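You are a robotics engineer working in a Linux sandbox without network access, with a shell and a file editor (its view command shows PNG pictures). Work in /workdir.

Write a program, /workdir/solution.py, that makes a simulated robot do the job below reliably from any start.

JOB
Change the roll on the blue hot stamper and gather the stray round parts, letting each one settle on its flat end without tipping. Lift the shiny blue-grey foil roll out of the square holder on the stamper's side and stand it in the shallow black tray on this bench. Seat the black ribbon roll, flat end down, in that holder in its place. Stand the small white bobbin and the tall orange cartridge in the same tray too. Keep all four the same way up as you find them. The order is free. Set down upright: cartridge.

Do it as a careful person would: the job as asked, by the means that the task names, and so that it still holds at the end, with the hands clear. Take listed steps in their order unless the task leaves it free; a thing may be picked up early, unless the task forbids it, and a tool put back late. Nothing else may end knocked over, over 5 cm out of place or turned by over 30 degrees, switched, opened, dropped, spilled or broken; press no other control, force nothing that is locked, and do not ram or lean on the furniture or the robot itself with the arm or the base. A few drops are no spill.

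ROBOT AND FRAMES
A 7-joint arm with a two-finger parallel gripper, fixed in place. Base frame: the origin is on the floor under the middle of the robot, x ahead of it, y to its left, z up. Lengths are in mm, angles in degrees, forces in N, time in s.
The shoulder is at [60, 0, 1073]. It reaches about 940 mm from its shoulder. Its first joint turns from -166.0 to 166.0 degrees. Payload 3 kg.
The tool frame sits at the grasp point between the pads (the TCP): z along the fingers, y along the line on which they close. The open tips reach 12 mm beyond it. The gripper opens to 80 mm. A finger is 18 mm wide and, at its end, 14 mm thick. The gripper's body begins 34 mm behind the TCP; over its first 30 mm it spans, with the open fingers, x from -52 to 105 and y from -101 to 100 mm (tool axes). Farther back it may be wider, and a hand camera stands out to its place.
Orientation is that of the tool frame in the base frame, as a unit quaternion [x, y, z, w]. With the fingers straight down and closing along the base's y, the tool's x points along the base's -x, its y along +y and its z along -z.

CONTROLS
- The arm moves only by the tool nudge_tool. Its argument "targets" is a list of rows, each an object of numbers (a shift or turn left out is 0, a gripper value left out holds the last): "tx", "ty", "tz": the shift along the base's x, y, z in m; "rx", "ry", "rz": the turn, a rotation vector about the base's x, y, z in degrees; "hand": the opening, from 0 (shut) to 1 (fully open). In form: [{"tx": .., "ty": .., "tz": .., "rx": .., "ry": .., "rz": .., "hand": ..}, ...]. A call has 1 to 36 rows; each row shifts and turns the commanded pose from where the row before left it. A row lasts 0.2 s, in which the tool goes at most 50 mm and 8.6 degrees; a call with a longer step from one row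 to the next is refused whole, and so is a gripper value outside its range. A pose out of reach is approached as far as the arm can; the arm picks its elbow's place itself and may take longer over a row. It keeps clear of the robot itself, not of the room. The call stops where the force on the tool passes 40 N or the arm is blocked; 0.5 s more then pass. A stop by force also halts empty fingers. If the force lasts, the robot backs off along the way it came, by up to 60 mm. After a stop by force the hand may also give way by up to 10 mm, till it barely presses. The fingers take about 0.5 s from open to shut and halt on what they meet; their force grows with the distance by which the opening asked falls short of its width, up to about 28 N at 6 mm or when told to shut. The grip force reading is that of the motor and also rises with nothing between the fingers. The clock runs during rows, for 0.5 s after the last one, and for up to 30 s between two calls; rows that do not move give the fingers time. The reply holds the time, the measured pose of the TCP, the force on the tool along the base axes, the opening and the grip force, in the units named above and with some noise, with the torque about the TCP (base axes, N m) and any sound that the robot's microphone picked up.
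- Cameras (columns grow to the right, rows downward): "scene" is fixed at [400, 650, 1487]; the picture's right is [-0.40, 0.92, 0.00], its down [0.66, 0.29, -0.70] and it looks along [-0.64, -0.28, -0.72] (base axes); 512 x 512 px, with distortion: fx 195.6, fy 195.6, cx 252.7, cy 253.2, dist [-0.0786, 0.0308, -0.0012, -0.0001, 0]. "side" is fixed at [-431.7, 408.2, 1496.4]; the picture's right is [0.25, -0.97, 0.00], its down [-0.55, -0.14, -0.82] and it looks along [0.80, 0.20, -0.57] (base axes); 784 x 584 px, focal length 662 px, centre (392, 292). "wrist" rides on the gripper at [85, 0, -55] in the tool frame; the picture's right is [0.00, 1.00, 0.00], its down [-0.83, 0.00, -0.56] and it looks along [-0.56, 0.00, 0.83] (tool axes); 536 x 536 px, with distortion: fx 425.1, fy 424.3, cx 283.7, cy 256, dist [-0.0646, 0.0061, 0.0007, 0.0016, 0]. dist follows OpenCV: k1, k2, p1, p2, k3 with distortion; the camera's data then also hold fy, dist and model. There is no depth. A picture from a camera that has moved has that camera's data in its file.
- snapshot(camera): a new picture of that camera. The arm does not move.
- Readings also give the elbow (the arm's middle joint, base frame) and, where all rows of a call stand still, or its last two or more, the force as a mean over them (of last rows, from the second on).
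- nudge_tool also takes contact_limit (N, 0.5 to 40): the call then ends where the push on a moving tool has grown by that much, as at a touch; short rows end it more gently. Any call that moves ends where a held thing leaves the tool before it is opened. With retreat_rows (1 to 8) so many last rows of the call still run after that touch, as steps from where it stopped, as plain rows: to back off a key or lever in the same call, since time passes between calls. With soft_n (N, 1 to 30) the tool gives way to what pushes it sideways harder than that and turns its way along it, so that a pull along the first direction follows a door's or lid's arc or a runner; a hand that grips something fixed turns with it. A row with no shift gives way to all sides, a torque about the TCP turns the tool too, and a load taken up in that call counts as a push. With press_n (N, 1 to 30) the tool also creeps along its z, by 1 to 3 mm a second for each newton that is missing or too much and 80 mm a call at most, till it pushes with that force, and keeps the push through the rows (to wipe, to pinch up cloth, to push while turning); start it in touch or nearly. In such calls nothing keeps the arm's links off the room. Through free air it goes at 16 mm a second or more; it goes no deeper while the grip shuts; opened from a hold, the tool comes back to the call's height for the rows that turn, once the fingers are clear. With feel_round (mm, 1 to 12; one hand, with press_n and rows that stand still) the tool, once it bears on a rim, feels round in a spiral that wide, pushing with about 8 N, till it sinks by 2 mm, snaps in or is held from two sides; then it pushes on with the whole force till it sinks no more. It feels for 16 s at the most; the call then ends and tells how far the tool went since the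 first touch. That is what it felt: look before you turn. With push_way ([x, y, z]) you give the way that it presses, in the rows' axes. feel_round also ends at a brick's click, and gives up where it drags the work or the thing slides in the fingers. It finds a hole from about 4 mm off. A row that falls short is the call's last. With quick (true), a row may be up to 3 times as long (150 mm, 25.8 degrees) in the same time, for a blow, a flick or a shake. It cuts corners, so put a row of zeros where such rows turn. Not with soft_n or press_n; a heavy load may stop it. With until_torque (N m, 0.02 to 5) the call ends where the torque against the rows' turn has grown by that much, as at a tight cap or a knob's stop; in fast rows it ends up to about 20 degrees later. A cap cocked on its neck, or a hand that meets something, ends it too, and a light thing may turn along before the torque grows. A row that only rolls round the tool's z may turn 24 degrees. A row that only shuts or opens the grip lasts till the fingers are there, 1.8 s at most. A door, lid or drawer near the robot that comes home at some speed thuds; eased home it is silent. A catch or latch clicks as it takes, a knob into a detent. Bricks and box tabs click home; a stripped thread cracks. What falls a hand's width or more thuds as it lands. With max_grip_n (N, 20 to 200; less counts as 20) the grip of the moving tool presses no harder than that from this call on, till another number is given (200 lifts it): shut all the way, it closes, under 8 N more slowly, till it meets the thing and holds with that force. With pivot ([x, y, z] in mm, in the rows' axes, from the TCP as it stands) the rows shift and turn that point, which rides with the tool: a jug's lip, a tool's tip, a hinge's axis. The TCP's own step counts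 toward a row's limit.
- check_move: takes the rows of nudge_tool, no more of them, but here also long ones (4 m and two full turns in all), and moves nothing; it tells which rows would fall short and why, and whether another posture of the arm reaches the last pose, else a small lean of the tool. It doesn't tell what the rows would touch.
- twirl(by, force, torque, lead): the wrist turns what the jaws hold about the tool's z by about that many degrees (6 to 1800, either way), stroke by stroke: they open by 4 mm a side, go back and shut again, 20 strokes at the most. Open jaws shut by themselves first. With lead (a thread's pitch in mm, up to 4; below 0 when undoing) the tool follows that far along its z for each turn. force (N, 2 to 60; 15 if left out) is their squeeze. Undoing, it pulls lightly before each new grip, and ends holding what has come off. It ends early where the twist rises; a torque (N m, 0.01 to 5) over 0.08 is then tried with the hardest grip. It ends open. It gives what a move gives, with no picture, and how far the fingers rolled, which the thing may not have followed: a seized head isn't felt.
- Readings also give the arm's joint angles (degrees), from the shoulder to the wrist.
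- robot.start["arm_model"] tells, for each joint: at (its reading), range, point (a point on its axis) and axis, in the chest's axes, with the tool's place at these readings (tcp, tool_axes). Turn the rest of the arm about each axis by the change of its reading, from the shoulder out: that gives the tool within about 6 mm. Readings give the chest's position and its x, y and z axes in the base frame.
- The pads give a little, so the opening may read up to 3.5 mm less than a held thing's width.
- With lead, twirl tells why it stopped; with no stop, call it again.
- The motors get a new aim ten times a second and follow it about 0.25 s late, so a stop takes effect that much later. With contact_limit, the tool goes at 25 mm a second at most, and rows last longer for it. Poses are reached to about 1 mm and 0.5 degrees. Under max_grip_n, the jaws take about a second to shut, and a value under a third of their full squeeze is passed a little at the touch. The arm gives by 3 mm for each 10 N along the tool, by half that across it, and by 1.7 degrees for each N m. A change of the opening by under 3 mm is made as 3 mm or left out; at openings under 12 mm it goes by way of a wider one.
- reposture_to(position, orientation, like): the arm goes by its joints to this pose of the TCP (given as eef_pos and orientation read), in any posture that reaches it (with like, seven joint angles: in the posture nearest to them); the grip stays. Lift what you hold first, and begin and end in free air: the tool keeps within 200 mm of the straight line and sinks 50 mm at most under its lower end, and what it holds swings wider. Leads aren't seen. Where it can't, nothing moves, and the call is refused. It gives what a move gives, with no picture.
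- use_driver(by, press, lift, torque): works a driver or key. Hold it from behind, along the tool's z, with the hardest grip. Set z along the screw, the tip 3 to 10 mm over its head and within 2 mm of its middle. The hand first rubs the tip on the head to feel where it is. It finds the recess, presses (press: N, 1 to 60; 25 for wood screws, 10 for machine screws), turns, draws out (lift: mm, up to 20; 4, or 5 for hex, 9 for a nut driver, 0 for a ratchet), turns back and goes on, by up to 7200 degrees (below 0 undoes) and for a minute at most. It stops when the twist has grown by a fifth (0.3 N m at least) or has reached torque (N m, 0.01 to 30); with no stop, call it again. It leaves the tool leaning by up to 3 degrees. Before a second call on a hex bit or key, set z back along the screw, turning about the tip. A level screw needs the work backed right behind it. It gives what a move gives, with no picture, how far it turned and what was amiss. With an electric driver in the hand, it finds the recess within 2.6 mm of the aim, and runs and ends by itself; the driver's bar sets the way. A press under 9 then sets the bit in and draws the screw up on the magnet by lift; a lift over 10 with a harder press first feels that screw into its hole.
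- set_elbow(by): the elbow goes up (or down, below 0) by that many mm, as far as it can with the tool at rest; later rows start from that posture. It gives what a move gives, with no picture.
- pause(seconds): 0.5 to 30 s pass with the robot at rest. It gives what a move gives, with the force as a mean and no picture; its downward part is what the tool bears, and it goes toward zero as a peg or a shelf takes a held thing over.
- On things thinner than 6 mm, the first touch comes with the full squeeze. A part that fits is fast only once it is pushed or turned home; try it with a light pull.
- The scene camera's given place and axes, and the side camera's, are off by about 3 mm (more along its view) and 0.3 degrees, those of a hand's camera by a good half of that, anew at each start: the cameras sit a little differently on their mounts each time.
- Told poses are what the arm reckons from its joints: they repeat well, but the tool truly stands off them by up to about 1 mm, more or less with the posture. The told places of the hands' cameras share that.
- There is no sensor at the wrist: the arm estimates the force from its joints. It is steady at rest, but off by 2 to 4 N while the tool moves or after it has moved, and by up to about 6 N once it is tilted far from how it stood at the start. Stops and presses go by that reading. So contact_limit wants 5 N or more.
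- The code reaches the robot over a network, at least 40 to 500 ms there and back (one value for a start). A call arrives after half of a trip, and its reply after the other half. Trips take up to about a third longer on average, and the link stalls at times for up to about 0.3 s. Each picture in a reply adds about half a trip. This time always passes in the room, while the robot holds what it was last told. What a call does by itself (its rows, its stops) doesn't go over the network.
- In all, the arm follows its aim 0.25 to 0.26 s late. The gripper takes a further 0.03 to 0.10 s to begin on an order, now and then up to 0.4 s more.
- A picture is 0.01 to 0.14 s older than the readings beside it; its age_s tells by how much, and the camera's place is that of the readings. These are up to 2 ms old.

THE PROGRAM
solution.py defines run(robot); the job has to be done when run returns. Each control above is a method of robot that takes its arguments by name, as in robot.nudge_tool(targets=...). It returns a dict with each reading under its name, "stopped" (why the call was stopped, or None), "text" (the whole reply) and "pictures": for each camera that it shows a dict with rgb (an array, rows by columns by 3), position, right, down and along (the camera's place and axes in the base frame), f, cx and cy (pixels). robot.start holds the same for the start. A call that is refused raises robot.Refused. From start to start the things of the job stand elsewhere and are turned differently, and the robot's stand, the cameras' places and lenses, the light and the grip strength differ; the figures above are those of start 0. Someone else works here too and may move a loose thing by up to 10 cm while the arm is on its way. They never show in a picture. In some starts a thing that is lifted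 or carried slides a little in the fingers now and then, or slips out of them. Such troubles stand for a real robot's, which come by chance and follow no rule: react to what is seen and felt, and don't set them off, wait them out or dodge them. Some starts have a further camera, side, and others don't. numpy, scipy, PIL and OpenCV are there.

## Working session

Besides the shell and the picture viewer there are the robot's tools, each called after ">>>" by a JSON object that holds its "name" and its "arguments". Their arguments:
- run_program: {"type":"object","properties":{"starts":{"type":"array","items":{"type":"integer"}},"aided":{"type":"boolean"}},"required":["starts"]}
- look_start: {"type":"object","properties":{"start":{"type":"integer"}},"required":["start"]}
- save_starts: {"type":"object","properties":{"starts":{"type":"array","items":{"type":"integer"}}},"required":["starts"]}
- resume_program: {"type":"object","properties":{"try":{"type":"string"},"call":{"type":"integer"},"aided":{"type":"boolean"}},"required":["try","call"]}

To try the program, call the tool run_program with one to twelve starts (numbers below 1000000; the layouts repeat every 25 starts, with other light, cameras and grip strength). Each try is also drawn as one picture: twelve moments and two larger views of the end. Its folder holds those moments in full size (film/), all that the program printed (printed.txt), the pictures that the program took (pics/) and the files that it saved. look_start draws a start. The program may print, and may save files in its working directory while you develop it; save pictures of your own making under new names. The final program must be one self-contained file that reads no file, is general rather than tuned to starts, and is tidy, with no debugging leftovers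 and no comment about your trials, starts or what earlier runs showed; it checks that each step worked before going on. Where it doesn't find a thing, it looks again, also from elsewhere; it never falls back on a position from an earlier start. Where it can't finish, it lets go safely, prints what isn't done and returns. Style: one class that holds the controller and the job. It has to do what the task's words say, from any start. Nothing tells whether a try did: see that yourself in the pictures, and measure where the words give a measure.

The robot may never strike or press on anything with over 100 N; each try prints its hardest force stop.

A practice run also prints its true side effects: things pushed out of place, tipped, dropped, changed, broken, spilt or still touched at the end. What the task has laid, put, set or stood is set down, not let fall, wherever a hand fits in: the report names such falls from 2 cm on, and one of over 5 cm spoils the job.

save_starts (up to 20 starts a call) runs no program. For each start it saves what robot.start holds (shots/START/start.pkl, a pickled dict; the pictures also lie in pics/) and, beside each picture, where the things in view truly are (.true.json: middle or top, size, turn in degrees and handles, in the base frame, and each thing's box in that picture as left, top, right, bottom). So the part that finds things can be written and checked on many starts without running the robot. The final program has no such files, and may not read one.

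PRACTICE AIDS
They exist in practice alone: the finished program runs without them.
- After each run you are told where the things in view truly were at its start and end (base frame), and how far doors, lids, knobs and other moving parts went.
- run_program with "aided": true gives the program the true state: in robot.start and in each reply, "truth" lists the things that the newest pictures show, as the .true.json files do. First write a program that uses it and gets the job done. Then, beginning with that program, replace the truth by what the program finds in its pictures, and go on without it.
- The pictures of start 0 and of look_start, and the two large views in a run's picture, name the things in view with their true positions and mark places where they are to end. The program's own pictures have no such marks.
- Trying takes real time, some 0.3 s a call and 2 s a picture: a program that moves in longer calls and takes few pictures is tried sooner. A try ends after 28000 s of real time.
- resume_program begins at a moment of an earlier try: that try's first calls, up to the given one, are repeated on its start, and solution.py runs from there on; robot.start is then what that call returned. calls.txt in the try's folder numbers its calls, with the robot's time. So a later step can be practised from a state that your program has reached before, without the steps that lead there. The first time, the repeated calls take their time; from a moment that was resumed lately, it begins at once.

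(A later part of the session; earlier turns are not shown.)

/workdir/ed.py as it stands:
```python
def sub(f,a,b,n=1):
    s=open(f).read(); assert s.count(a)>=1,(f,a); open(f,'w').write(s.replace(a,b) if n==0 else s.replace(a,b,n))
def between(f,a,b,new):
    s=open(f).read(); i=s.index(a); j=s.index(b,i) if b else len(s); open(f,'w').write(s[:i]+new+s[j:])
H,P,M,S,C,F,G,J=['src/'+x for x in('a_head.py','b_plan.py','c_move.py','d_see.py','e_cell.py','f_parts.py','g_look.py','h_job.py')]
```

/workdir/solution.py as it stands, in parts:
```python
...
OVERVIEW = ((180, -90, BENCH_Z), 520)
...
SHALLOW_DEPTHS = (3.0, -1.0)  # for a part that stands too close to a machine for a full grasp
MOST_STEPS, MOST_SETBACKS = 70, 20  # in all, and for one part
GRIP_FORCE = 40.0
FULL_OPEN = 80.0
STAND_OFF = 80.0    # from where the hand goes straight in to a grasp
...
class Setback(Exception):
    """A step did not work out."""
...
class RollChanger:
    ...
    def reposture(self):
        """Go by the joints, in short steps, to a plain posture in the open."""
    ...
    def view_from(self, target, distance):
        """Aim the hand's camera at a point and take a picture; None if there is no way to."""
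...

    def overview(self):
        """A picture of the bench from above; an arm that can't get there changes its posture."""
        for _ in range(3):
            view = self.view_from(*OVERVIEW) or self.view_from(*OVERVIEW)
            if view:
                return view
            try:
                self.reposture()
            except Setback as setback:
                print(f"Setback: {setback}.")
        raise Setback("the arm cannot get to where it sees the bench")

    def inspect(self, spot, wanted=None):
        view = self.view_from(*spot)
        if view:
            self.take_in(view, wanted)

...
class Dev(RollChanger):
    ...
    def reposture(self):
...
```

```bash
cd /workdir; cat runs/026_start1012/dbg.txt runs/026_start1087/dbg.txt | cut -c1-200; cat src/f_parts.py | sed -n 1,222p
```

```text
Setback on the way to a look: no clear way.
Setback on the way to a look: no clear way.
plan plan_reposture () 1.0
  REP want [ 43. -55.  66. 106.  42.  93. 100.] got [ 0.6  0.7  0.1  0.1 -0.7 -0.6  0.7] F [0.5, 0.5, 1.6] None
  REP want [ 52. -64.  63. 104.  43.  94. 101.] got [ 1.9  3.   1.1  0.4 -2.8 -2.   1.9] F [0.7, 1.2, 2.7] None
  REP want [ 60. -73.  60. 102.  43.  95. 102.] got [ 6.2 10.   4.4  1.3 -9.8 -6.5  6.4] F [1.5, 1.5, 2.8] None
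Setback: the arm did not take the posture.
Setback on the way to a look: no clear way.
Setback on the way to a look: no clear way.
plan plan_reposture () 1.0
  REP want [ 69. -73.  56.  98.  28.  86. 110.] got [ 0.7  1.   0.6  0.1 -1.1 -0.4  0.7] F [2.2, 0.9, 4.5] None
  REP want [ 72. -83.  48.  93.  22.  84. 111.] got [ 1.1  1.3  1.1 -0.1 -2.  -0.5  1.2] F [2.1, 1.5, 5.1] None
  REP want [ 72. -88.  39.  94.  14.  81. 111.] got [ 5.   4.2  3.8  0.3 -6.6 -0.9  4.6] F [1.5, 0.2, 4.3] None
  REP want [ 77. -88.  29. 101.  10.  84. 108.] got [ 2.8  1.5  1.6  0.1 -3.1 -0.3  2.1] F [2.3, 1.1, 4.2] None
  REP want [ 82. -88.  19. 108.   7.  86. 105.] got [ 0.4  0.1 -0.  -0.1 -0.1 -0.   0.1] F [1.6, -0.3, 5.3] None
  REP want [ 88. -87.   8. 115.   3.  88. 102.] got [ 1.3  0.1  0.5  0.1 -1.1 -0.   0.9] F [1.4, 0.0, 4.4] None
  REP want [ 93. -87.  -2. 121.  -1.  90.  99.] got [-4.2  0.1 -0.9  0.   3.1  0.2 -3.2] F [2.2, 0.7, 3.7] None
  REP want [ 92. -77.  -4. 131.  -4.  90. 102.] got [-5.2  0.2  0.5  0.   3.4 -0.1 -4. ] F [2.4, 1.4, 2.7] None
  REP want [ 90. -67.  -6. 141.  -7.  89. 104.] got [-5.2  0.3  2.1  0.2  3.2 -0.3 -3.9] F [0.7, -0.1, 2.1] None
  REP want [ 89. -57.  -8. 151.  -9.  89. 107.] got [-5.   0.6  3.3 -0.   2.6 -0.2 -3.2] F [0.7, -0.1, 1.5] None
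  REP want [ 90. -46.  -7. 144.  -7.  85. 108.] got [-5.2  0.3  3.8 -0.1  2.7 -0.2 -3.2] F [1.1, -1.0, 1.2] None
  REP want [ 91. -36.  -5. 137.  -6.  81. 108.] got [-2.7  0.   2.   0.1  1.2 -0.2 -1.3] F [0.4, 0.3, 1.6] None
  REP want [ 91. -26.  -3. 130.  -4.  77. 108.] got [-3.3  0.2  2.8 -0.1  1.2  0.3 -0.9] F [1.3, 0.4, 0.9] None
  REP want [ 92. -15.  -2. 123.  -2.  73. 108.] got [-3.8  0.   3.6 -0.1  0.8  0.1 -0.7] F [1.1, 0.2, 0.2] None
  REP want [ 93.  -5.  -0. 116.   0.  69. 108.] got [-4.2  0.   4.1 -0.   0.4  0.1 -0.4] F [-0.1, 0.9, 0.9] None
50.1 pic0 find_cell [ 217.   -80.5 1169.3 -164.9  -34. ] F[2.0, 0.7, 1.7] w80.1 
53.9 pic1 find_cell [  59.6   15.8 1162.8 -165.1  -41.8] F[2.2, -0.4, 2.2] w80.1 
    False unsure ['rib!', 'tra!']  foi=1.8 tra=? rib=? bob=2.6 car=2.4 
    False unsure ['rib!']  foi=1.8 tra=2.6 rib=? bob=2.6 car=2.4 
    False unsure []  foi=1.8 tra=3.6 rib=2.0 bob=2.6 car=2.4 
cell err [ 2.41451347  0.47013018 -0.        ] [ 2.55839517  0.75815273 -0.        ] holder None
Setback on the way to a look: no clear way.
Setback on the way to a look: no clear way.
plan plan_reposture () 1.0
  REP want [ 58. -44.  59. 116.  28.  95.  97.] got [-0.2 -0.1  0.1 -0.1  0.1  0.3 -0. ] F [-0.7, 1.6, 0.5] None
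  REP want [ 63. -48.  69. 118.  27.  97.  99.] got [-0.2 -0.5 -0.1  0.   0.3  0.  -0.3] F [0.7, 0.6, 1.2] None
  REP want [ 69. -52.  80. 119.  26.  99. 101.] got [-0.1 -0.7 -0.2  0.   0.3  0.1 -0.6] F [0.9, 1.6, 2.0] None
  REP want [ 75. -57.  90. 121.  25. 101. 103.] got [ 0.2 -0.7 -0.3  0.1  0.4  0.1 -0.7] F [2.6, 2.4, 1.4] None
  REP want [ 81. -61. 100. 123.  23. 103. 105.] got [ 0.4 -0.8 -0.4  0.2  0.2  0.1 -0.4] F [0.5, 1.6, 1.5] None
  REP want [ 87. -65. 110. 124.  22. 104. 106.] got [ 0.1 -0.3 -0.1  0.   0.2  0.2 -0.4] F [1.7, 0.5, 2.0] None
  REP want [ 85. -68.  99. 118.  23. 103. 105.] got [-0.   0.7  0.1  0.2 -0.3 -0.2  0.2] F [2.1, 1.2, 1.3] None
  REP want [ 84. -71.  88. 113.  23. 102. 103.] got [ 0.  -0.9 -0.5  0.   0.7  0.2 -0.6] F [1.4, 1.2, 1.0] None
  REP want [ 82. -75.  77. 107.  23. 101. 101.] got [ 0.1  0.1 -0.1  0.2  0.1 -0.2  0.3] F [1.2, 0.7, 0.7] None
  REP want [ 81. -78.  66. 101.  24.  99.  99.] got [ 4.6 10.5  4.6  0.7 -8.5 -3.3  7.7] F [0.7, 0.4, 0.8] None
Setback: the arm did not take the posture.
Setback on the way to a look: no clear way.
Setback on the way to a look: no clear way.
plan plan_reposture () 1.0
  REP want [ 94. -67.  61. 105.  15.  97. 102.] got [ 2.5  3.7  1.2  0.4 -3.3 -1.1  3. ] F [1.2, 1.3, 0.4] None
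  REP want [102. -66.  51. 107.  15.  98.  98.] got [ 2.2  2.1  0.3  0.4 -1.9 -0.9  2.1] F [0.6, -0.4, 1.1] None
  REP want [111. -65.  41. 109.  14.  99.  93.] got [ 8.8  6.6  0.3  0.3 -7.1 -1.6  7.7] F [2.1, 0.3, 0.5] None
  REP want [114. -73.  33. 108.  14. 100.  89.] got [ 1.   0.6  0.1 -0.1 -0.6  0.   0.8] F [0.7, -1.0, 0.4] None
  REP want [118. -80.  24. 107.  13. 100.  85.] got [ 0.1  0.1  0.1  0.   0.  -0.1  0.1] F [0.7, 0.0, 0.4] None
  REP want [116. -83.  14. 113.  12.  99.  85.] got [-1.6 -0.3 -0.5 -0.1  1.3  0.3 -1.2] F [0.7, -0.6, 0.1] None
  REP want [114. -86.   4. 119.  10.  98.  84.] got [-3.9 -0.3 -1.1 -0.2  2.6  0.6 -2.8] F [0.0, -1.2, -0.5] None
  REP want [113. -89.  -6. 125.   8.  97.  84.] got [-2.7  0.3 -0.6  0.   1.7  0.2 -2.1] F [-0.4, -1.5, 0.8] None
  REP want [109. -79.  -9. 133.   6.  94.  85.] got [-5.4  1.1  0.5 -0.3  3.2  1.  -4.1] F [0.7, -0.2, -0.7] None
  REP want [106. -68. -12. 142.   4.  90.  86.] got [-5.2  1.1  1.9 -0.2  3.3  0.7 -3.8] F [0.1, -0.8, 0.9] None
  REP want [102. -58. -15. 150.   2.  87.  87.] got [-4.9  0.9  3.  -0.1  2.8  0.3 -3.4] F [0.1, 1.8, 0.1] None
  REP want [100. -47. -12. 143.   2.  84.  91.] got [-5.   0.6  3.6  0.   2.6  0.1 -2.8] F [0.9, 1.1, -0.5] None
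  REP want [ 98. -37.  -9. 136.   1.  80.  95.] got [-5.1  0.6  3.8 -0.3  2.5  0.4 -2.5] F [1.6, 0.5, 1.0] None
  REP want [ 96. -26.  -6. 129.   1.  77.  99.] got [-1.6  0.1  1.4 -0.1  0.6  0.3 -0.3] F [0.2, 1.1, 0.7] None
  REP want [ 94. -15.  -3. 122.   0.  73. 103.] got [-1.1 -0.1  1.   0.1  0.1 -0.1  0. ] F [0.9, 0.7, 0.7] None
  REP want [ 93.  -5.   0. 115.   0.  69. 108.] got [ 0.1  0.2 -0.1 -0.3 -0.   0.4  0. ] F [0.5, 0.6, 1.1] None
61.2 pic0 find_cell [ 213.6  -71.3 1170.2 -150.1  -34.3] F[0.0, -1.2, -0.8] w80.0 
64.9 pic1 find_cell [  59.4   15.9 1162.2 -164.8  -41.9] F[0.3, -1.3, 0.5] w80.0 
    False unsure ['rib!', 'tra!']  foi=1.2 tra=? rib=? bob=1.7 car=3.0 
    False unsure ['rib!']  foi=1.2 tra=2.5 rib=? bob=1.7 car=3.0 
    False unsure []  foi=1.2 tra=2.2 rib=3.0 bob=1.7 car=3.0 
cell err [-0.08794865 -2.12047268  0.        ] [ 0.10558612 -1.73293403  0.        ] holder None

    # ------------------------------------------------------------------ finding the parts

    @staticmethod
    def behind_drums(eye, points, drums):
        """Which points the cylinders round the z axis hide from the eye."""
        ray = eye - points + 1e-6
        flat = ray[..., 0] ** 2 + ray[..., 1] ** 2
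        nearest = -(ray[..., 0] * points[..., 0] + ray[..., 1] * points[..., 1]) / flat
        miss = points[..., 0] ** 2 + points[..., 1] ** 2 - nearest ** 2 * flat
        hidden = np.zeros(flat.shape, bool)
        for radius, low, high in drums:
            chord = np.sqrt(np.maximum((radius - 0.3) ** 2 - miss, 0) / flat)
            ends = [(level - points[..., 2]) / ray[..., 2] for level in (low + 0.3, high - 0.3)]
            enter = np.maximum(np.maximum(nearest - chord, np.minimum(*ends)), 0)
            hidden |= enter < np.minimum(nearest + chord, np.maximum(*ends))
        return hidden

    @staticmethod
    def part_frames(axes):
        """Rotation matrices whose rows are two directions across each axis, and the axis."""
        side = np.cross(axes, (0.6, 0.48, 0.64))
        side /= np.linalg.norm(side, axis=-1, keepdims=True)
        return np.stack([side, np.cross(axes, side), axes], -2)

    @staticmethod
    def circles(rings, count):
        """Points and unit tangents on circles (radius, level) round the z axis."""
        angles = np.arange(count) * 2 * np.pi / count
        spokes = np.stack([np.cos(angles), np.sin(angles), 0 * angles], -1)
        points = np.reshape([radius * spokes + level * UP for radius, level in rings], (-1, 3))
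        return points, np.tile(np.cross(UP, spokes), (len(rings), 1))

    def outline(self, view, name, middles, axes, count):
        """Points on a part's edges for a batch of poses, their tangents, and which face the eye."""
        part, frames = PARTS[name], self.part_frames(axes)
        eye = np.einsum("nij,nj->ni", frames, self.to_cell(view.eye) - middles)[:, None]
        rings = [(radius, level) for radius, *levels in part.drums for level in levels]
        rings += [(radius, end * part.height / 2) for radius in part.core for end in (-1, 1)]
        rims, rim_tangents = self.circles(rings, count)
        flanks = np.array([(radius, level, side) for radius, low, high in part.drums
                           for side in (-1, 1) for level in np.arange(low + 4, high, 100 / count)])
        graze = np.arccos(np.minimum(flanks[:, 0] / np.hypot(eye[..., 0], eye[..., 1]), 1))
        angles = np.arctan2(eye[..., 1], eye[..., 0]) + flanks[:, 2] * graze
        sides = np.stack([flanks[:, 0] * np.cos(angles), flanks[:, 0] * np.sin(angles),
                          flanks[:, 1] + 0 * angles], -1)
        points = np.concatenate([np.broadcast_to(rims, (len(middles), *rims.shape)), sides], 1)
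        tangents = np.vstack([rim_tangents, np.tile(UP, (len(flanks), 1))])
        weights = 1.0 * ~self.behind_drums(eye, points, part.drums)
        distance = np.linalg.norm(eye, axis=-1)
        weights[:, len(rims):] *= np.hypot(eye[..., 0], eye[..., 1]) / distance
        # An end that is seen edge on shows its near rim and nothing else.
        radii = np.hypot(rims[:, 0], rims[:, 1])
        near_rim = ((eye - rims)[..., :2] * rims[:, :2]).sum(-1) > 0
        near_rim &= radii > max(part.core, default=0) + 1
        weights[:, :len(rims)] *= np.clip(4 * abs(eye[..., 2] - rims[:, 2]) / distance, near_rim, 1)
        return middles[:, None] + points @ frames, tangents @ frames, weights

    def colour_spots(self, view, name, middles, axes):
        """For each colour of a part, the points that show it and which of them face the eye."""
        part, frames = PARTS[name], self.part_frames(axes)
        if part.colour:
            rings = [(0.8 * radius, (low + high + end * 0.7 * (high - low)) / 2)
                     for radius, low, high in part.drums for end in (-1, 1)]
            points = middles[:, None] + self.circles(rings, 6)[0] @ frames
            yield part.colour, points, np.ones(points.shape[:2])
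        if part.core:
            sight = self.to_cell(view.eye) - middles
            rise = (sight * axes).sum(-1, keepdims=True)
            ends = middles + np.sign(rise) * part.height / 2 * axes
            points = ends[:, None] + self.circles([(np.mean(part.core), 0)], 12)[0] @ frames
            distance = np.linalg.norm(sight, axis=-1, keepdims=True)
            facing = abs(rise) - part.height / 2 > 0.25 * distance
            yield "tan", points, np.ones(points.shape[:2]) * facing

    def part_match(self, view, name, middles, axes, blur, rough=False):
        """For poses of a part: the share of it in sight, and how well its edges and colours agree.

        Unless rough, the poses lie close together and the first tells what is in sight.
        """
        def in_sight(points):
            return 1.0 if rough else self.in_sight(view, points[0], name)

        points, tangents, facing = self.outline(view, name, middles, axes, 10 if rough else 24)
        weights = facing * in_sight(points)
        match = self.edge_match(view, points, tangents, blur)
        edges = (match * weights).sum(1) / (weights.sum(1) + 1)
        colours = []
        for colour, points, spots in self.colour_spots(view, name, middles, axes):
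            spots = spots * in_sight(points)
            found = self.lookup(view.colours[colour], self.project(view, points))
            colours.append(((found * spots).sum(1) + 0.7) / (spots.sum(1) + 1))
        return weights.sum(1) / (facing.sum(1) + 1e-6), edges, np.mean(colours, 0)

    def fit_part(self, view, name, middle, axis, spread, rise=0.0, tilt=0.0):
        """The pose of a part near a guess that suits the picture best."""
        across = self.part_frames(axis)[:2]
        ranges = np.array([spread, spread, rise, tilt, tilt])
        free = np.eye(5)[ranges > 0]

        def poses(trials):
            trials = trials @ free
            axes = axis + np.radians(trials[:, 3:]) @ across
            return middle + trials[:, :3], axes / np.linalg.norm(axes, axis=1, keepdims=True)

        def score(trials, blur):
            _, edges, colour = self.part_match(view, name, *poses(trials), blur)
            return edges + 0.5 * colour - 0.02 * ((trials / (free @ ranges)) ** 2).sum(1)

        best = poses(self.climb(score, np.zeros(len(free)), free @ ranges, spread / 3)[None])
        return Sighting(*(value[0] for value in (*best, *self.part_match(view, name, *best, 0.8))))

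    def floor_under(self, points, margin=0.0):
        """Height of the bench or the tray's floor at these points."""
        inside = self.tray is not None and (abs(self.to_tray(points)) < TRAY_HALF + margin).all(-1)
        return np.where(inside, TRAY_FLOOR, BENCH_Z) + 0 * points[..., 0]

    @staticmethod
    def bench_grid(step, level):
        grid = np.meshgrid(np.arange(*BENCH[:2], step), np.arange(*BENCH[2:4], step), level)
        return np.array(grid).reshape(3, -1).T

    def resting_poses(self, view, name, lying):
        """Poses on the bench in which the part could stand or lie, where no bare bench is seen."""
        part, step = PARTS[name], 8 if lying else 5
        middles = self.bench_grid(step, 0.0)
        middles[:, 2] = self.floor_under(middles) + (part.radius if lying else part.height / 2)
        shown = middles + (0 if lying else part.height / 2) * UP
        pixels = self.project(view, shown[None])
        keep = self.in_picture(view, shown[None])[0] & (self.room_distance(middles, name) > 8)
        if lying and part.colour == "black":
            keep &= self.floor_under(middles, part.radius) == BENCH_Z
        elif lying:
            keep &= self.lookup(view.colours["black"], pixels)[0] < 0.5
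        if part.colour and not part.core:
            keep &= self.lookup(view.colours[part.colour], pixels)[0] > 0.1
        elif not lying:
            keep &= self.lookup(view.colours["green"], pixels)[0] < 0.9
        middles = middles[keep][self.in_sight(view, shown[keep], name)]
        angles = np.arange(0, 360 if name == "cartridge" else 180, 15.0)
        axes = turn_z(angles)[..., 0] if lying else UP[None]
        return np.repeat(middles, len(axes), 0), np.tile(axes, (len(middles), 1))

    def scan_part(self, view, name, lying=False):
        """The best matches for a part anywhere in the picture."""
        middles, axes = self.resting_poses(view, name, lying)
        if not len(middles):
            return []
        scores = []
        for i in range(0, len(middles), 4000):
            batch = slice(i, i + 4000)
            _, edges, colour = self.part_match(view, name, middles[batch], axes[batch], 3, True)
            scores.extend(edges + colour)
        scores, sightings = np.array(scores), []
        while len(sightings) < 4 and scores.max() > 0.5:
            i = scores.argmax()
            scores[(np.linalg.norm(middles - middles[i], axis=1) < 15) & (axes @ axes[i] > 0.8)] = 0
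            sightings.append(self.fit_part(view, name, middles[i], axes[i], 6, 4, 12 * lying))
        return sightings

    # ------------------------------------------------------------------ finding the tray

    @staticmethod
    def tray_ring(inset, level):
        corners = np.array([(1, 1), (-1, 1), (-1, -1), (1, -1), (1, 1)]) * (TRAY_HALF - inset)
        corners = np.c_[corners, np.full(5, level)]
        return list(zip(corners, corners[1:]))

    @staticmethod
    def on_tray(trays, points):
        """Points of the tray's frame in the cell frame, for a batch of trays."""
        return points @ turn_z(-trays[:, 2]) + (trays * (1, 1, 0))[:, None]

    def blackness(self, view, trays, points):
        """The share of these points of the tray's frame that look black, for a batch of trays."""
        pixels = self.project(view, self.on_tray(trays, points))
        return self.lookup(view.colours["black"], pixels).mean(1)

    def tray_darkness(self, view, trays):
        """How much blacker the picture is just inside these trays than just outside them."""
        rings = [self.dashes(self.tray_ring(inset, 755), 5)[0] for inset in (7, -15)]
        inside, outside = (self.blackness(view, trays, ring) for ring in rings)
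        return inside - 0.7 * outside

    def fit_tray(self, view, tray, spread):
        """The tray near a guess, the shares of its two pairs of walls in sight, and their match."""
        eye = self.to_cell(view.eye)
        local_eye = np.r_[(eye[:2] - tray[:2]) @ turn_z(tray[2])[:2, :2], eye[2]]
        segments = [(rim if (rim[0] + rim[1])[:2] @ (local_eye - rim[0])[:2] < 0 else foot)
                    for rim, foot in zip(self.tray_ring(0, TRAY_TOP), self.tray_ring(0, BENCH_Z))]
        points, tangents = self.dashes(segments, 16)
        shown = self.in_sight(view, self.on_tray(tray[None], points)[0], "tray")
        shares = [2 * (shown & (abs(tangents[:, i]) > 0.5)).mean() for i in (0, 1)]
        if not shown.any():
            return tray, shares, 0.0

        def match(trials, blur):
            return self.edge_match(view, self.on_tray(trials, points[shown]),
                                   tangents[shown] @ turn_z(-trials[:, 2]), blur).mean(1)

        def score(trials, blur):
            inner, outer = (self.blackness(view, trials, points[shown] * (size, size, 1))
                            for size in (0.96, 1.04))
            straying = (((trials - tray) / spread) ** 2).sum(1)
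            return match(trials, blur) + inner - outer - 0.02 * straying

        best = self.climb(score, tray, (spread, spread, spread / 1.5), spread / 3)
        return best, shares, score(best[None], 1.2)[0] / 2

    def scan_tray(self, view):
        """The best match for the tray anywhere in the picture, or None."""
        grid = self.bench_grid(12, 755.0)
        green = self.lookup(view.colours["green"], self.project(view, grid[None]))[0]
        grid = grid[(self.bench_room(grid) > 45) & (green < 0.9)]
        trays = np.array([(x, y, heading) for x, y, _ in grid for heading in range(0, 180, 10)])
        scores = np.concatenate([self.tray_darkness(view, batch)
                                 for batch in np.array_split(trays, 10)])
        best = trays[scores.argmax()]
        if scores.max() < 0.2:
            return None
        rough = [self.fit_tray(view, best + (0, 0, turn), 14)[0] for turn in (0, 90)]
        return max((self.fit_tray(view, tray, 4) for tray in rough), key=lambda fit: fit[2])
```

```bash
cd /workdir; python3 - <<'E'
from ed import *
between(G,'    def overview(self):','    def inspect(','''    def overview(self):
        """A picture of the bench from above; an arm that can't get there changes its posture."""
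        for attempt in range(MOST_POSTURES):
            try:
                if attempt:
                    self.reposture()
            except Setback as setback:
                print(f"Setback: {setback}.")
            view = self.view_from(*OVERVIEW) or self.view_from(*OVERVIEW)
            if view:
                return view
        raise Setback("the arm cannot get to where it sees the bench")

''')
sub(H,"MOST_STEPS, MOST_SETBACKS = 70, 20  # in all, and for one part\n","MOST_STEPS, MOST_SETBACKS = 70, 20  # in all, and for one part\nMOST_POSTURES = 8  # that are tried to get a view of the bench\n")
E
./build.sh; awk 'length>100' solution.py; cat src/d_see.py src/e_cell.py
```

```text
1831 solution.py

    # ------------------------------------------------------------------ pictures

    @staticmethod
    def edge_maps(rgb):
        """Thin edges, as vectors at twice the angle of their normals, at several blurs."""
        tones = cv2.cvtColor(np.sqrt(rgb.astype(np.float32) / 255), cv2.COLOR_RGB2YCrCb)
        tones = cv2.GaussianBlur(tones * np.float32((1, 1.5, 1.5)), (0, 0), 1.1)
        gx, gy = (cv2.Sobel(tones, cv2.CV_32F, *order, scale=1 / 8) for order in ((1, 0), (0, 1)))
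        vectors = np.stack([(gx * gx - gy * gy).sum(-1), 2 * (gx * gy).sum(-1)], -1)
        power = np.linalg.norm(vectors, axis=-1)
        angle = np.arctan2(vectors[..., 1], vectors[..., 0]) / 2
        rows, columns = np.indices(power.shape, np.float32)
        crest = np.ones(power.shape, bool)
        for side in (1, -1):
            crest &= power >= cv2.remap(power, columns + side * np.cos(angle),
                                        rows + side * np.sin(angle), cv2.INTER_LINEAR)
        floor = 25 * np.quantile(power, 0.4) + 4e-5
        vectors *= (crest / (power + floor))[..., None]
        return [cv2.GaussianBlur(vectors, (0, 0), blur) * (2.5 * blur) for blur in BLURS]

    @staticmethod
    def colour_maps(rgb):
        """Where the picture has each of the colours that matter."""
        smooth = cv2.GaussianBlur(rgb, (0, 0), 0.8).astype(np.float32) / 255
        hue, saturation, value = cv2.split(cv2.cvtColor(smooth, cv2.COLOR_RGB2HSV))
        masks = {
            "green": (abs(hue - 155) < 25) & (saturation > 0.3) & (value > 0.12),
            "blue": (abs(hue - 220) < 20) & (saturation > 0.55) & (value > 0.12),
            "orange": (abs(hue - 40) < 22) & (saturation > 0.55) & (value > 0.15),
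            "tan": (abs(hue - 30) < 22) & (saturation > 0.2) & (value > 0.15),
            "white": (saturation < 0.25) & (value > 0.28),
            "black": value * (1 + saturation) < 0.42,
        }
        return {colour: mask.astype(np.float32) for colour, mask in masks.items()}

    def make_view(self, picture, camera):
        eye = np.array(picture["position"], float)
        axes = np.array([picture["right"], picture["down"], picture["along"]], float).T
        if camera == "wrist":
            eye, axes = eye + axes @ self.camera_shift, axes @ self.camera_turn
        lens = picture.get("dist")
        return View(eye, axes, np.array([picture["f"], picture.get("fy", picture["f"])]),
                    np.array([picture["cx"], picture["cy"]]),
                    np.zeros(5) if lens is None else np.array(lens, float),
                    self.edge_maps(picture["rgb"]), self.colour_maps(picture["rgb"]),
                    self.reading if camera == "wrist" else None)

    def snapshot(self, camera="wrist"):
        return self.make_view(self.robot.snapshot(camera=camera)["pictures"][camera], camera)

    def project(self, view, points):
        """Pixels of points; those behind the camera land far outside the picture."""
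        axes = self.cell_axes.T @ view.axes
        local = ((points - self.to_cell(view.eye)) @ axes).astype(np.float32)
        depth = np.maximum(local[..., 2], 1)
        x, y = local[..., 0] / depth, local[..., 1] / depth
        k1, k2, p1, p2, k3 = view.lens.tolist()
        r2 = np.minimum(x * x + y * y, 4)
        gain = 1 + r2 * (k1 + r2 * (k2 + r2 * k3))
        bent = np.stack([x * gain + 2 * p1 * x * y + p2 * (r2 + 2 * x * x),
                         y * gain + 2 * p2 * x * y + p1 * (r2 + 2 * y * y)], -1)
        return np.where(r2[..., None] < 4, bent * view.focal + view.centre, -99).astype(np.float32)

    @staticmethod
    def lookup(image, pixels):
        """The picture's values at a two-dimensional array of pixels; zero outside it."""
        return cv2.remap(image, pixels, None, cv2.INTER_LINEAR)

    def edge_match(self, view, points, tangents, blur):
        """How well edges run through points along their tangents, from about -1 to 1.

        blur is the tolerance in mm.
        """
        pixels = self.project(view, points)
        dx, dy = np.moveaxis(self.project(view, points + tangents) - pixels, -1, 0)
        distance = np.linalg.norm(points.reshape(-1, 3)[::7] - self.to_cell(view.eye), axis=-1)
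        wanted = blur * view.focal[0] / np.median(distance)
        found = self.lookup(view.edges[np.argmin(np.abs(np.log(wanted / np.array(BLURS))))], pixels)
        match = (found[..., 0] * (dy * dy - dx * dx) - found[..., 1] * 2 * dx * dy)
        return np.clip(match / (dx * dx + dy * dy + 1e-9), -0.5, 1.2)

    def climb(self, score, start, spread, blur):
        """The parameters near start with the best score, searched from coarse to fine."""
        best, spread = np.array(start, float), np.array(spread, float)
        for stage, size in enumerate(0.6 ** np.arange(9)):
            count = 100 * len(best) * (1 if stage else 3)
            trials = best + size * spread * self.random.uniform(-1, 1, (count, len(best)))
            trials[0] = best
            order = np.argsort(-score(trials, blur * size))
            best = trials[order[:1 + min(stage, 5)]].mean(0)
        return best

    @staticmethod
    def dashes(segments, count):
        """Points and unit tangents spread over straight segments."""
        first, last = np.array(segments, float).swapaxes(0, 1)
        share = (np.arange(count)[:, None, None] + 0.5) / count
        tangents = (last - first) / np.linalg.norm(last - first, axis=1, keepdims=True)
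        return (first + (last - first) * share).reshape(-1, 3), np.tile(tangents, (count, 1))

    def calibrate(self, view):
        """Find how the hand's camera sits on its mount from the seams of the finger pads."""
        seams = np.array(PAD_SEAMS) + (0, self.reading["grip_width"] / 2, 0)
        points, tangents = self.dashes([*seams, *(seams * (1, -1, 1))], 14)
        points, tangents = (points - CAMERA_PLACE) @ CAMERA_AXES, tangents @ CAMERA_AXES
        axes, eye = self.cell_axes.T @ view.axes, self.to_cell(view.eye)

        def score(trials, blur):
            back = turn_z(trials[:, 3]) @ axes.T
            return self.edge_match(view, eye + (points - trials[:, None, :3]) @ back,
                                   tangents @ back, blur).mean(1)

        best = self.climb(score, np.zeros(4), (5, 5, 7, 0.4), 1.5)
        if score(best[None], 0.2)[0] < 0.4:
            return False
        self.camera_shift, self.camera_turn = best[:3], turn_z(best[3])
        return True

    @staticmethod
    def behind_boxes(eye, points, boxes):
        """Which points one of the boxes hides from the eye."""
        boxes = np.array(boxes, float)
        rays = (points - eye + 1e-6)[:, None]
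        low, high = (boxes[:, ::2] - eye) / rays, (boxes[:, 1::2] - eye) / rays
        enter, leave = np.minimum(low, high).max(-1), np.maximum(low, high).min(-1)
        return ((enter < np.minimum(leave, 0.99)) & (leave > 0)).any(1)

    def behind_fingers(self, view, points):
        tool = self.cell_axes.T @ Rotation.from_quat(view.reading["orientation"]).as_matrix()
        place, half = self.to_cell(view.reading["eef_pos"]), view.reading["grip_width"] / 2
        boxes = [(-10, 10, *sorted((side * (half + inner), side * (half + 26))), low, high)
                 for inner, low, high in ((-0.5, -7, 10.5), (7, -15, -7), (12, -35, -15))
                 for side in (1, -1)]
        eye = (self.to_cell(view.eye) - place) @ tool
        return self.behind_boxes(eye, (points - place) @ tool, boxes)

    def in_sight(self, view, points, ignore=None):
        """Which points are in the picture and not behind the furniture, the fingers or a thing."""
        eye = self.to_cell(view.eye)
        solids = [box for box in self.furniture() if box is not HOLDER]
        screens = [*np.add(solids, (3, -3) * 3), (*HOLDER[:5], HOLDER_FLOOR - 3),
                   *walls(HOLDER[1], HOLDER[3], HOLDER_WALL, *HOLDER[4:])]
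        hidden = self.behind_boxes(eye, points, screens) | self.behind_fingers(view, points)
        if self.tray is not None and ignore != "tray":
            hidden |= self.behind_boxes(np.r_[self.to_tray(eye), eye[2]],
                                        np.c_[self.to_tray(points), points[:, 2]],
                                        walls(*TRAY_HALF, TRAY_WALL, BENCH_Z, TRAY_TOP))
        for name, (middle, axis) in self.parts.items():
            if name != ignore and name not in self.missing:
                frame = self.part_frames(axis)
                hidden |= self.behind_drums(frame @ (eye - middle), (points - middle) @ frame.T,
                                            PARTS[name].drums)
        return self.in_picture(view, points[None])[0] & ~hidden

    # ------------------------------------------------------------------ finding the cell

    def in_picture(self, view, points):
        pixels = self.project(view, points)
        return ((pixels > 2) & (pixels < np.array(view.edges[0].shape[1::-1]) - 3)).all(-1)

    def cell_guesses(self, views):
        """Places and headings of the cell that suit the green bench and blue bases in view."""
        self.cell_origin, self.cell_axes = np.zeros(3), np.eye(3)
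        step, reach, half = 10.0, 200, 85
        ticks = np.arange(-reach, reach + 1) * step
        floor = np.stack(np.meshgrid(ticks, ticks, [0.0]), -1)[:, :, 0]
        greens = blues = 0
        for view in views:
            bench = floor + BENCH_Z * UP
            green, blue = (self.lookup(view.colours[colour], self.project(view, bench))
                           for colour in ("green", "blue"))
            greens = greens + green - 0.3 * (self.in_picture(view, bench) - green - blue)
            blues = blues + self.lookup(view.colours["blue"], self.project(view, bench + 55 * UP))
        middle = np.array([np.mean(BENCH[:2]), np.mean(BENCH[2:4]), 0])
        patch = floor[reach - half:reach + half + 1, reach - half:reach + half + 1]
        guesses = []
        for heading in np.arange(0, 360, 4.0):
            points = patch @ turn_z(heading) + middle
            to_bench = box_distance(points + (BENCH_Z - 40) * UP, BENCH)
            on_base = sum(box_distance(points + (-x, -y, 760), MACHINE[0]) < 0
                          for x, y in MACHINE_PLACES)
            green = (to_bench < 0) * (2.0 - 2 * on_base) - (to_bench < 200)
            scores = sum(cv2.matchTemplate(np.float32(seen), np.float32(expected), cv2.TM_CCORR)
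                         for seen, expected in ((greens, green), (blues, 0.5 * on_base)))
            row, column = np.unravel_index(scores.argmax(), scores.shape)
            origin = floor[row + half, column + half] - turn_z(heading) @ middle
            if ((self.shoulder - origin) @ turn_z(heading))[1] < BENCH[2]:
                guesses.append((scores.max(), origin, heading))
        return sorted(guesses, key=lambda guess: -guess[0])

    def fit_cell(self, views, spread):
        """Move the cell frame onto the edges in these views; tell how well they then agree."""
        segments = [np.add(edge, (x, y, 0)) for x, y in MACHINE_PLACES for edge in MACHINE_EDGES]
        points, tangents = self.dashes(segments + BENCH_EDGES, 8)
        shown = [self.in_sight(view, points) for view in views]
        lengthwise = np.concatenate([abs(tangents[mask, 0]) > 0.5 for mask in shown])
        if min(lengthwise.sum(), (~lengthwise).sum()) < 8:
            return 0.0
        pivot = np.concatenate([points[mask] for mask in shown]).mean(0)

        def agreement(trials, blur):
            turns = turn_z(-trials[:, 2])
            offsets = pivot + np.c_[trials[:, :2], np.zeros(len(trials))][:, None]
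            match = np.hstack([self.edge_match(view, (points[mask] - pivot) @ turns + offsets,
                                               tangents[mask] @ turns, blur)
                               for view, mask in zip(views, shown) if mask.any()])
            return np.stack([match[:, lengthwise].mean(1), match[:, ~lengthwise].mean(1)])

        best = self.climb(lambda *args: agreement(*args).sum(0), np.zeros(3),
                          (spread, spread, spread / 6), spread / 8)
        quality, turn = agreement(best[None], 1.0).min(), turn_z(best[2])
        shift = pivot - turn @ pivot + (*best[:2], 0)
        self.cell_origin = self.cell_origin + self.cell_axes @ shift
        self.cell_axes = self.cell_axes @ turn
        return quality

    def find_cell(self):
        """Find where the cell stands, first roughly from where the hand is, then from close by."""
        pictures, calibrated = self.robot.start["pictures"], False
        for turn in (35, -70, -35, None):
            calibrated = calibrated or self.calibrate(self.make_view(pictures["wrist"], "wrist"))
            views = [self.make_view(pictures[camera], camera) for camera in ("wrist", "scene")]
            guesses = self.cell_guesses(views)
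            if guesses:
                _, self.cell_origin, heading = guesses[0]
                self.cell_axes = turn_z(heading)
                if self.fit_cell(views[:1], 25) > 0.4:
                    break
            if turn is None:
                raise Setback("the bench was not found")
            inward = (self.to_cell(self.shoulder) - self.pose()[:3]) * (1, 1, 0)
            self.creep(shifted(self.pose(), 30 * inward / np.linalg.norm(inward)), 5, 8)
            self.nudge([{"rz": turn / 14}] * 14, contact_limit=8)
            pictures = {camera: self.robot.snapshot(camera=camera)["pictures"][camera]
                        for camera in ("wrist", "scene")}
        views = [views[0], self.overview()]
        self.fit_cell(views, 8)
        holder_view = self.view_from(*HOLDER_VIEW)
        if holder_view:
            views.append(holder_view)
            self.fit_cell(views, 8)
        self.parts["foil roll"] = ((HOLDER_FLOOR + PARTS["foil roll"].height / 2) * UP, UP)
        self.missing.discard("foil roll")
        for view in reversed(views):
            self.take_in(view)
```

```bash
cd /workdir; (OMP_NUM_THREADS=1 timeout 560 python3 plantest.py 'range(0,13)' > /tmp/a.txt 2>&1 &) ; OMP_NUM_THREADS=1 timeout 560 python3 plantest.py 'range(13,25)' > /tmp/b.txt 2>&1; sleep 15; cat /tmp/a.txt /tmp/b.txt | cut -c1-200
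```

```text
0: bob>t l-5 h39,45| foi>t l30 h261,149| rib>h l25 h39,228| car>t l25 h37,41|  18s
1: bob>t l-25 h47,49| foi>t l35 h264,89| rib>h l35 h91,266| car>t l-5 h33,45|  15s
2: bob>t l-25 h46,38| foi>t l35 h263,120| rib>h l-50 h48,267| car>t l-15 h36,43|  15s
3: bob>t l-20 h47,38| foi>t l30 h265,43| rib>h l45 h42,256| car>t l50 h38,43|  15s
4: bob>t l0 h38,41| foi>t C0.6,1.0 l35 h264,41| rib>h C0.6,0.3 l-45 h62,238| car>t l30 h35,64|  25s
5: bob>t l0 h40,46| foi>t l35 h259,147| rib>h l-50 h137,264| car>t l-5 h37,40|  19s
6: bob>t l0 h38,43| foi>t l45 h284,173| rib>h l40 h128,265| car>t l-35 h38,41|  17s
7: bob>t l-15 h37,48| foi>t l40 h266,50| rib>h l40 h41,237| car>t l-10 h36,45|  18s
8: bob>t l5 h38,78| foi>t C0.6,1.0 l30 h270,153| rib>h l35 h61,254| car>t l0 h38,46|  21s
9: bob>t l-10 h38,40| foi>t l35 h263,47| rib>h l35 h45,260| car>t l10 h48,42|  16s
10: bob>t l20 h40,45| foi>t l30 h262,52| rib>h l30 h253| car>t l-20 h38,39|  15s
11: bob>t l-5 h38,48| foi>t l35 h261,47| rib>h l-55 h148,281| car>t l-5 h37,68|  17s
12: bob>t l-25 h39,46| foi>t l30 h260,43| rib>h l-55 h38,243| car>t l35 h33,45|  16s
13: bob>t l-20 h41,43| foi>t l-50 h258,47| rib>h l-50 h116,259| car>t l0 h40,51|  18s
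14: bob>t l-20 h41,42| foi>t l35 h268,44| rib>h l40 h36,264| car>t l-10 h37,42|  15s
15: bob>t l-10 h38,46| foi>t l35 h262,73| rib>h l25 h131,264| car>t l40 h38,39|  16s
16: bob>t l20 h43,40| foi>t C0.6,0.6 l40 h260,156| rib>h l40 h39,222| car>t l15 h37,39|  16s
17: bob>t l15 h39,48| foi>t l35 h268,110| rib>h l30 h41,256| car>t l-15 h39,41|  17s
18: bob>t l20 h36,41| foi>t l30 h264,44| rib>h l-55 h52,269| car>t l55 h33,55,63,86|  19s
19: bob>t l-5 h39,47| foi>t l35 h247,141| rib>h C0.6,0.3 l-45 h38,238,268| car>t l-35 h39,44|  24s
20: bob>t C0.3,1.0 l-40 h37,49| foi>t l35 h261,69| rib>h l45 h38,258| car>t l-30 h37,43|  20s
21: bob>t l0 h38,39| foi>t l35 h260,45| rib>h l35 h43,262| car>t l-10 h38,44|  17s
22: bob>t l-5 h38,39| foi>t l30 h260,43| rib>h l-50 h41,265| car>t l25 h39,44|  19s
23: bob>t l-20 h42,49| foi>t l35 h271,230| rib>h C0.6,0.6 l30 h41,239| car>t l-10 h36,41|  18s
24: bob>t l0 h42,41| foi>t l25 h264,49| rib>h C0.3,1.0 l35 h54,90,267| car>t l0 h38,67|  20s
```

```bash
cd /workdir; tail -8 solution.py; grep -c "Dev\|truth\|pickle" solution.py; md5sum solution.py; cp solution.py /tmp/final_a.py; rm -rf src_v3; cp -r src src_v3
```

```text
            with suppress(Setback, self.robot.Refused):
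                self.let_go_anyhow()
        print("\n".join(filter(None, map(self.shortcoming, GOALS)))
              or "Done: the ribbon roll is in the holder and the other three stand in the tray.")


def run(robot):
    RollChanger(robot).run()
0
1a48f49c1e2dd4b9d71e48bd7c6a8182  solution.py
```

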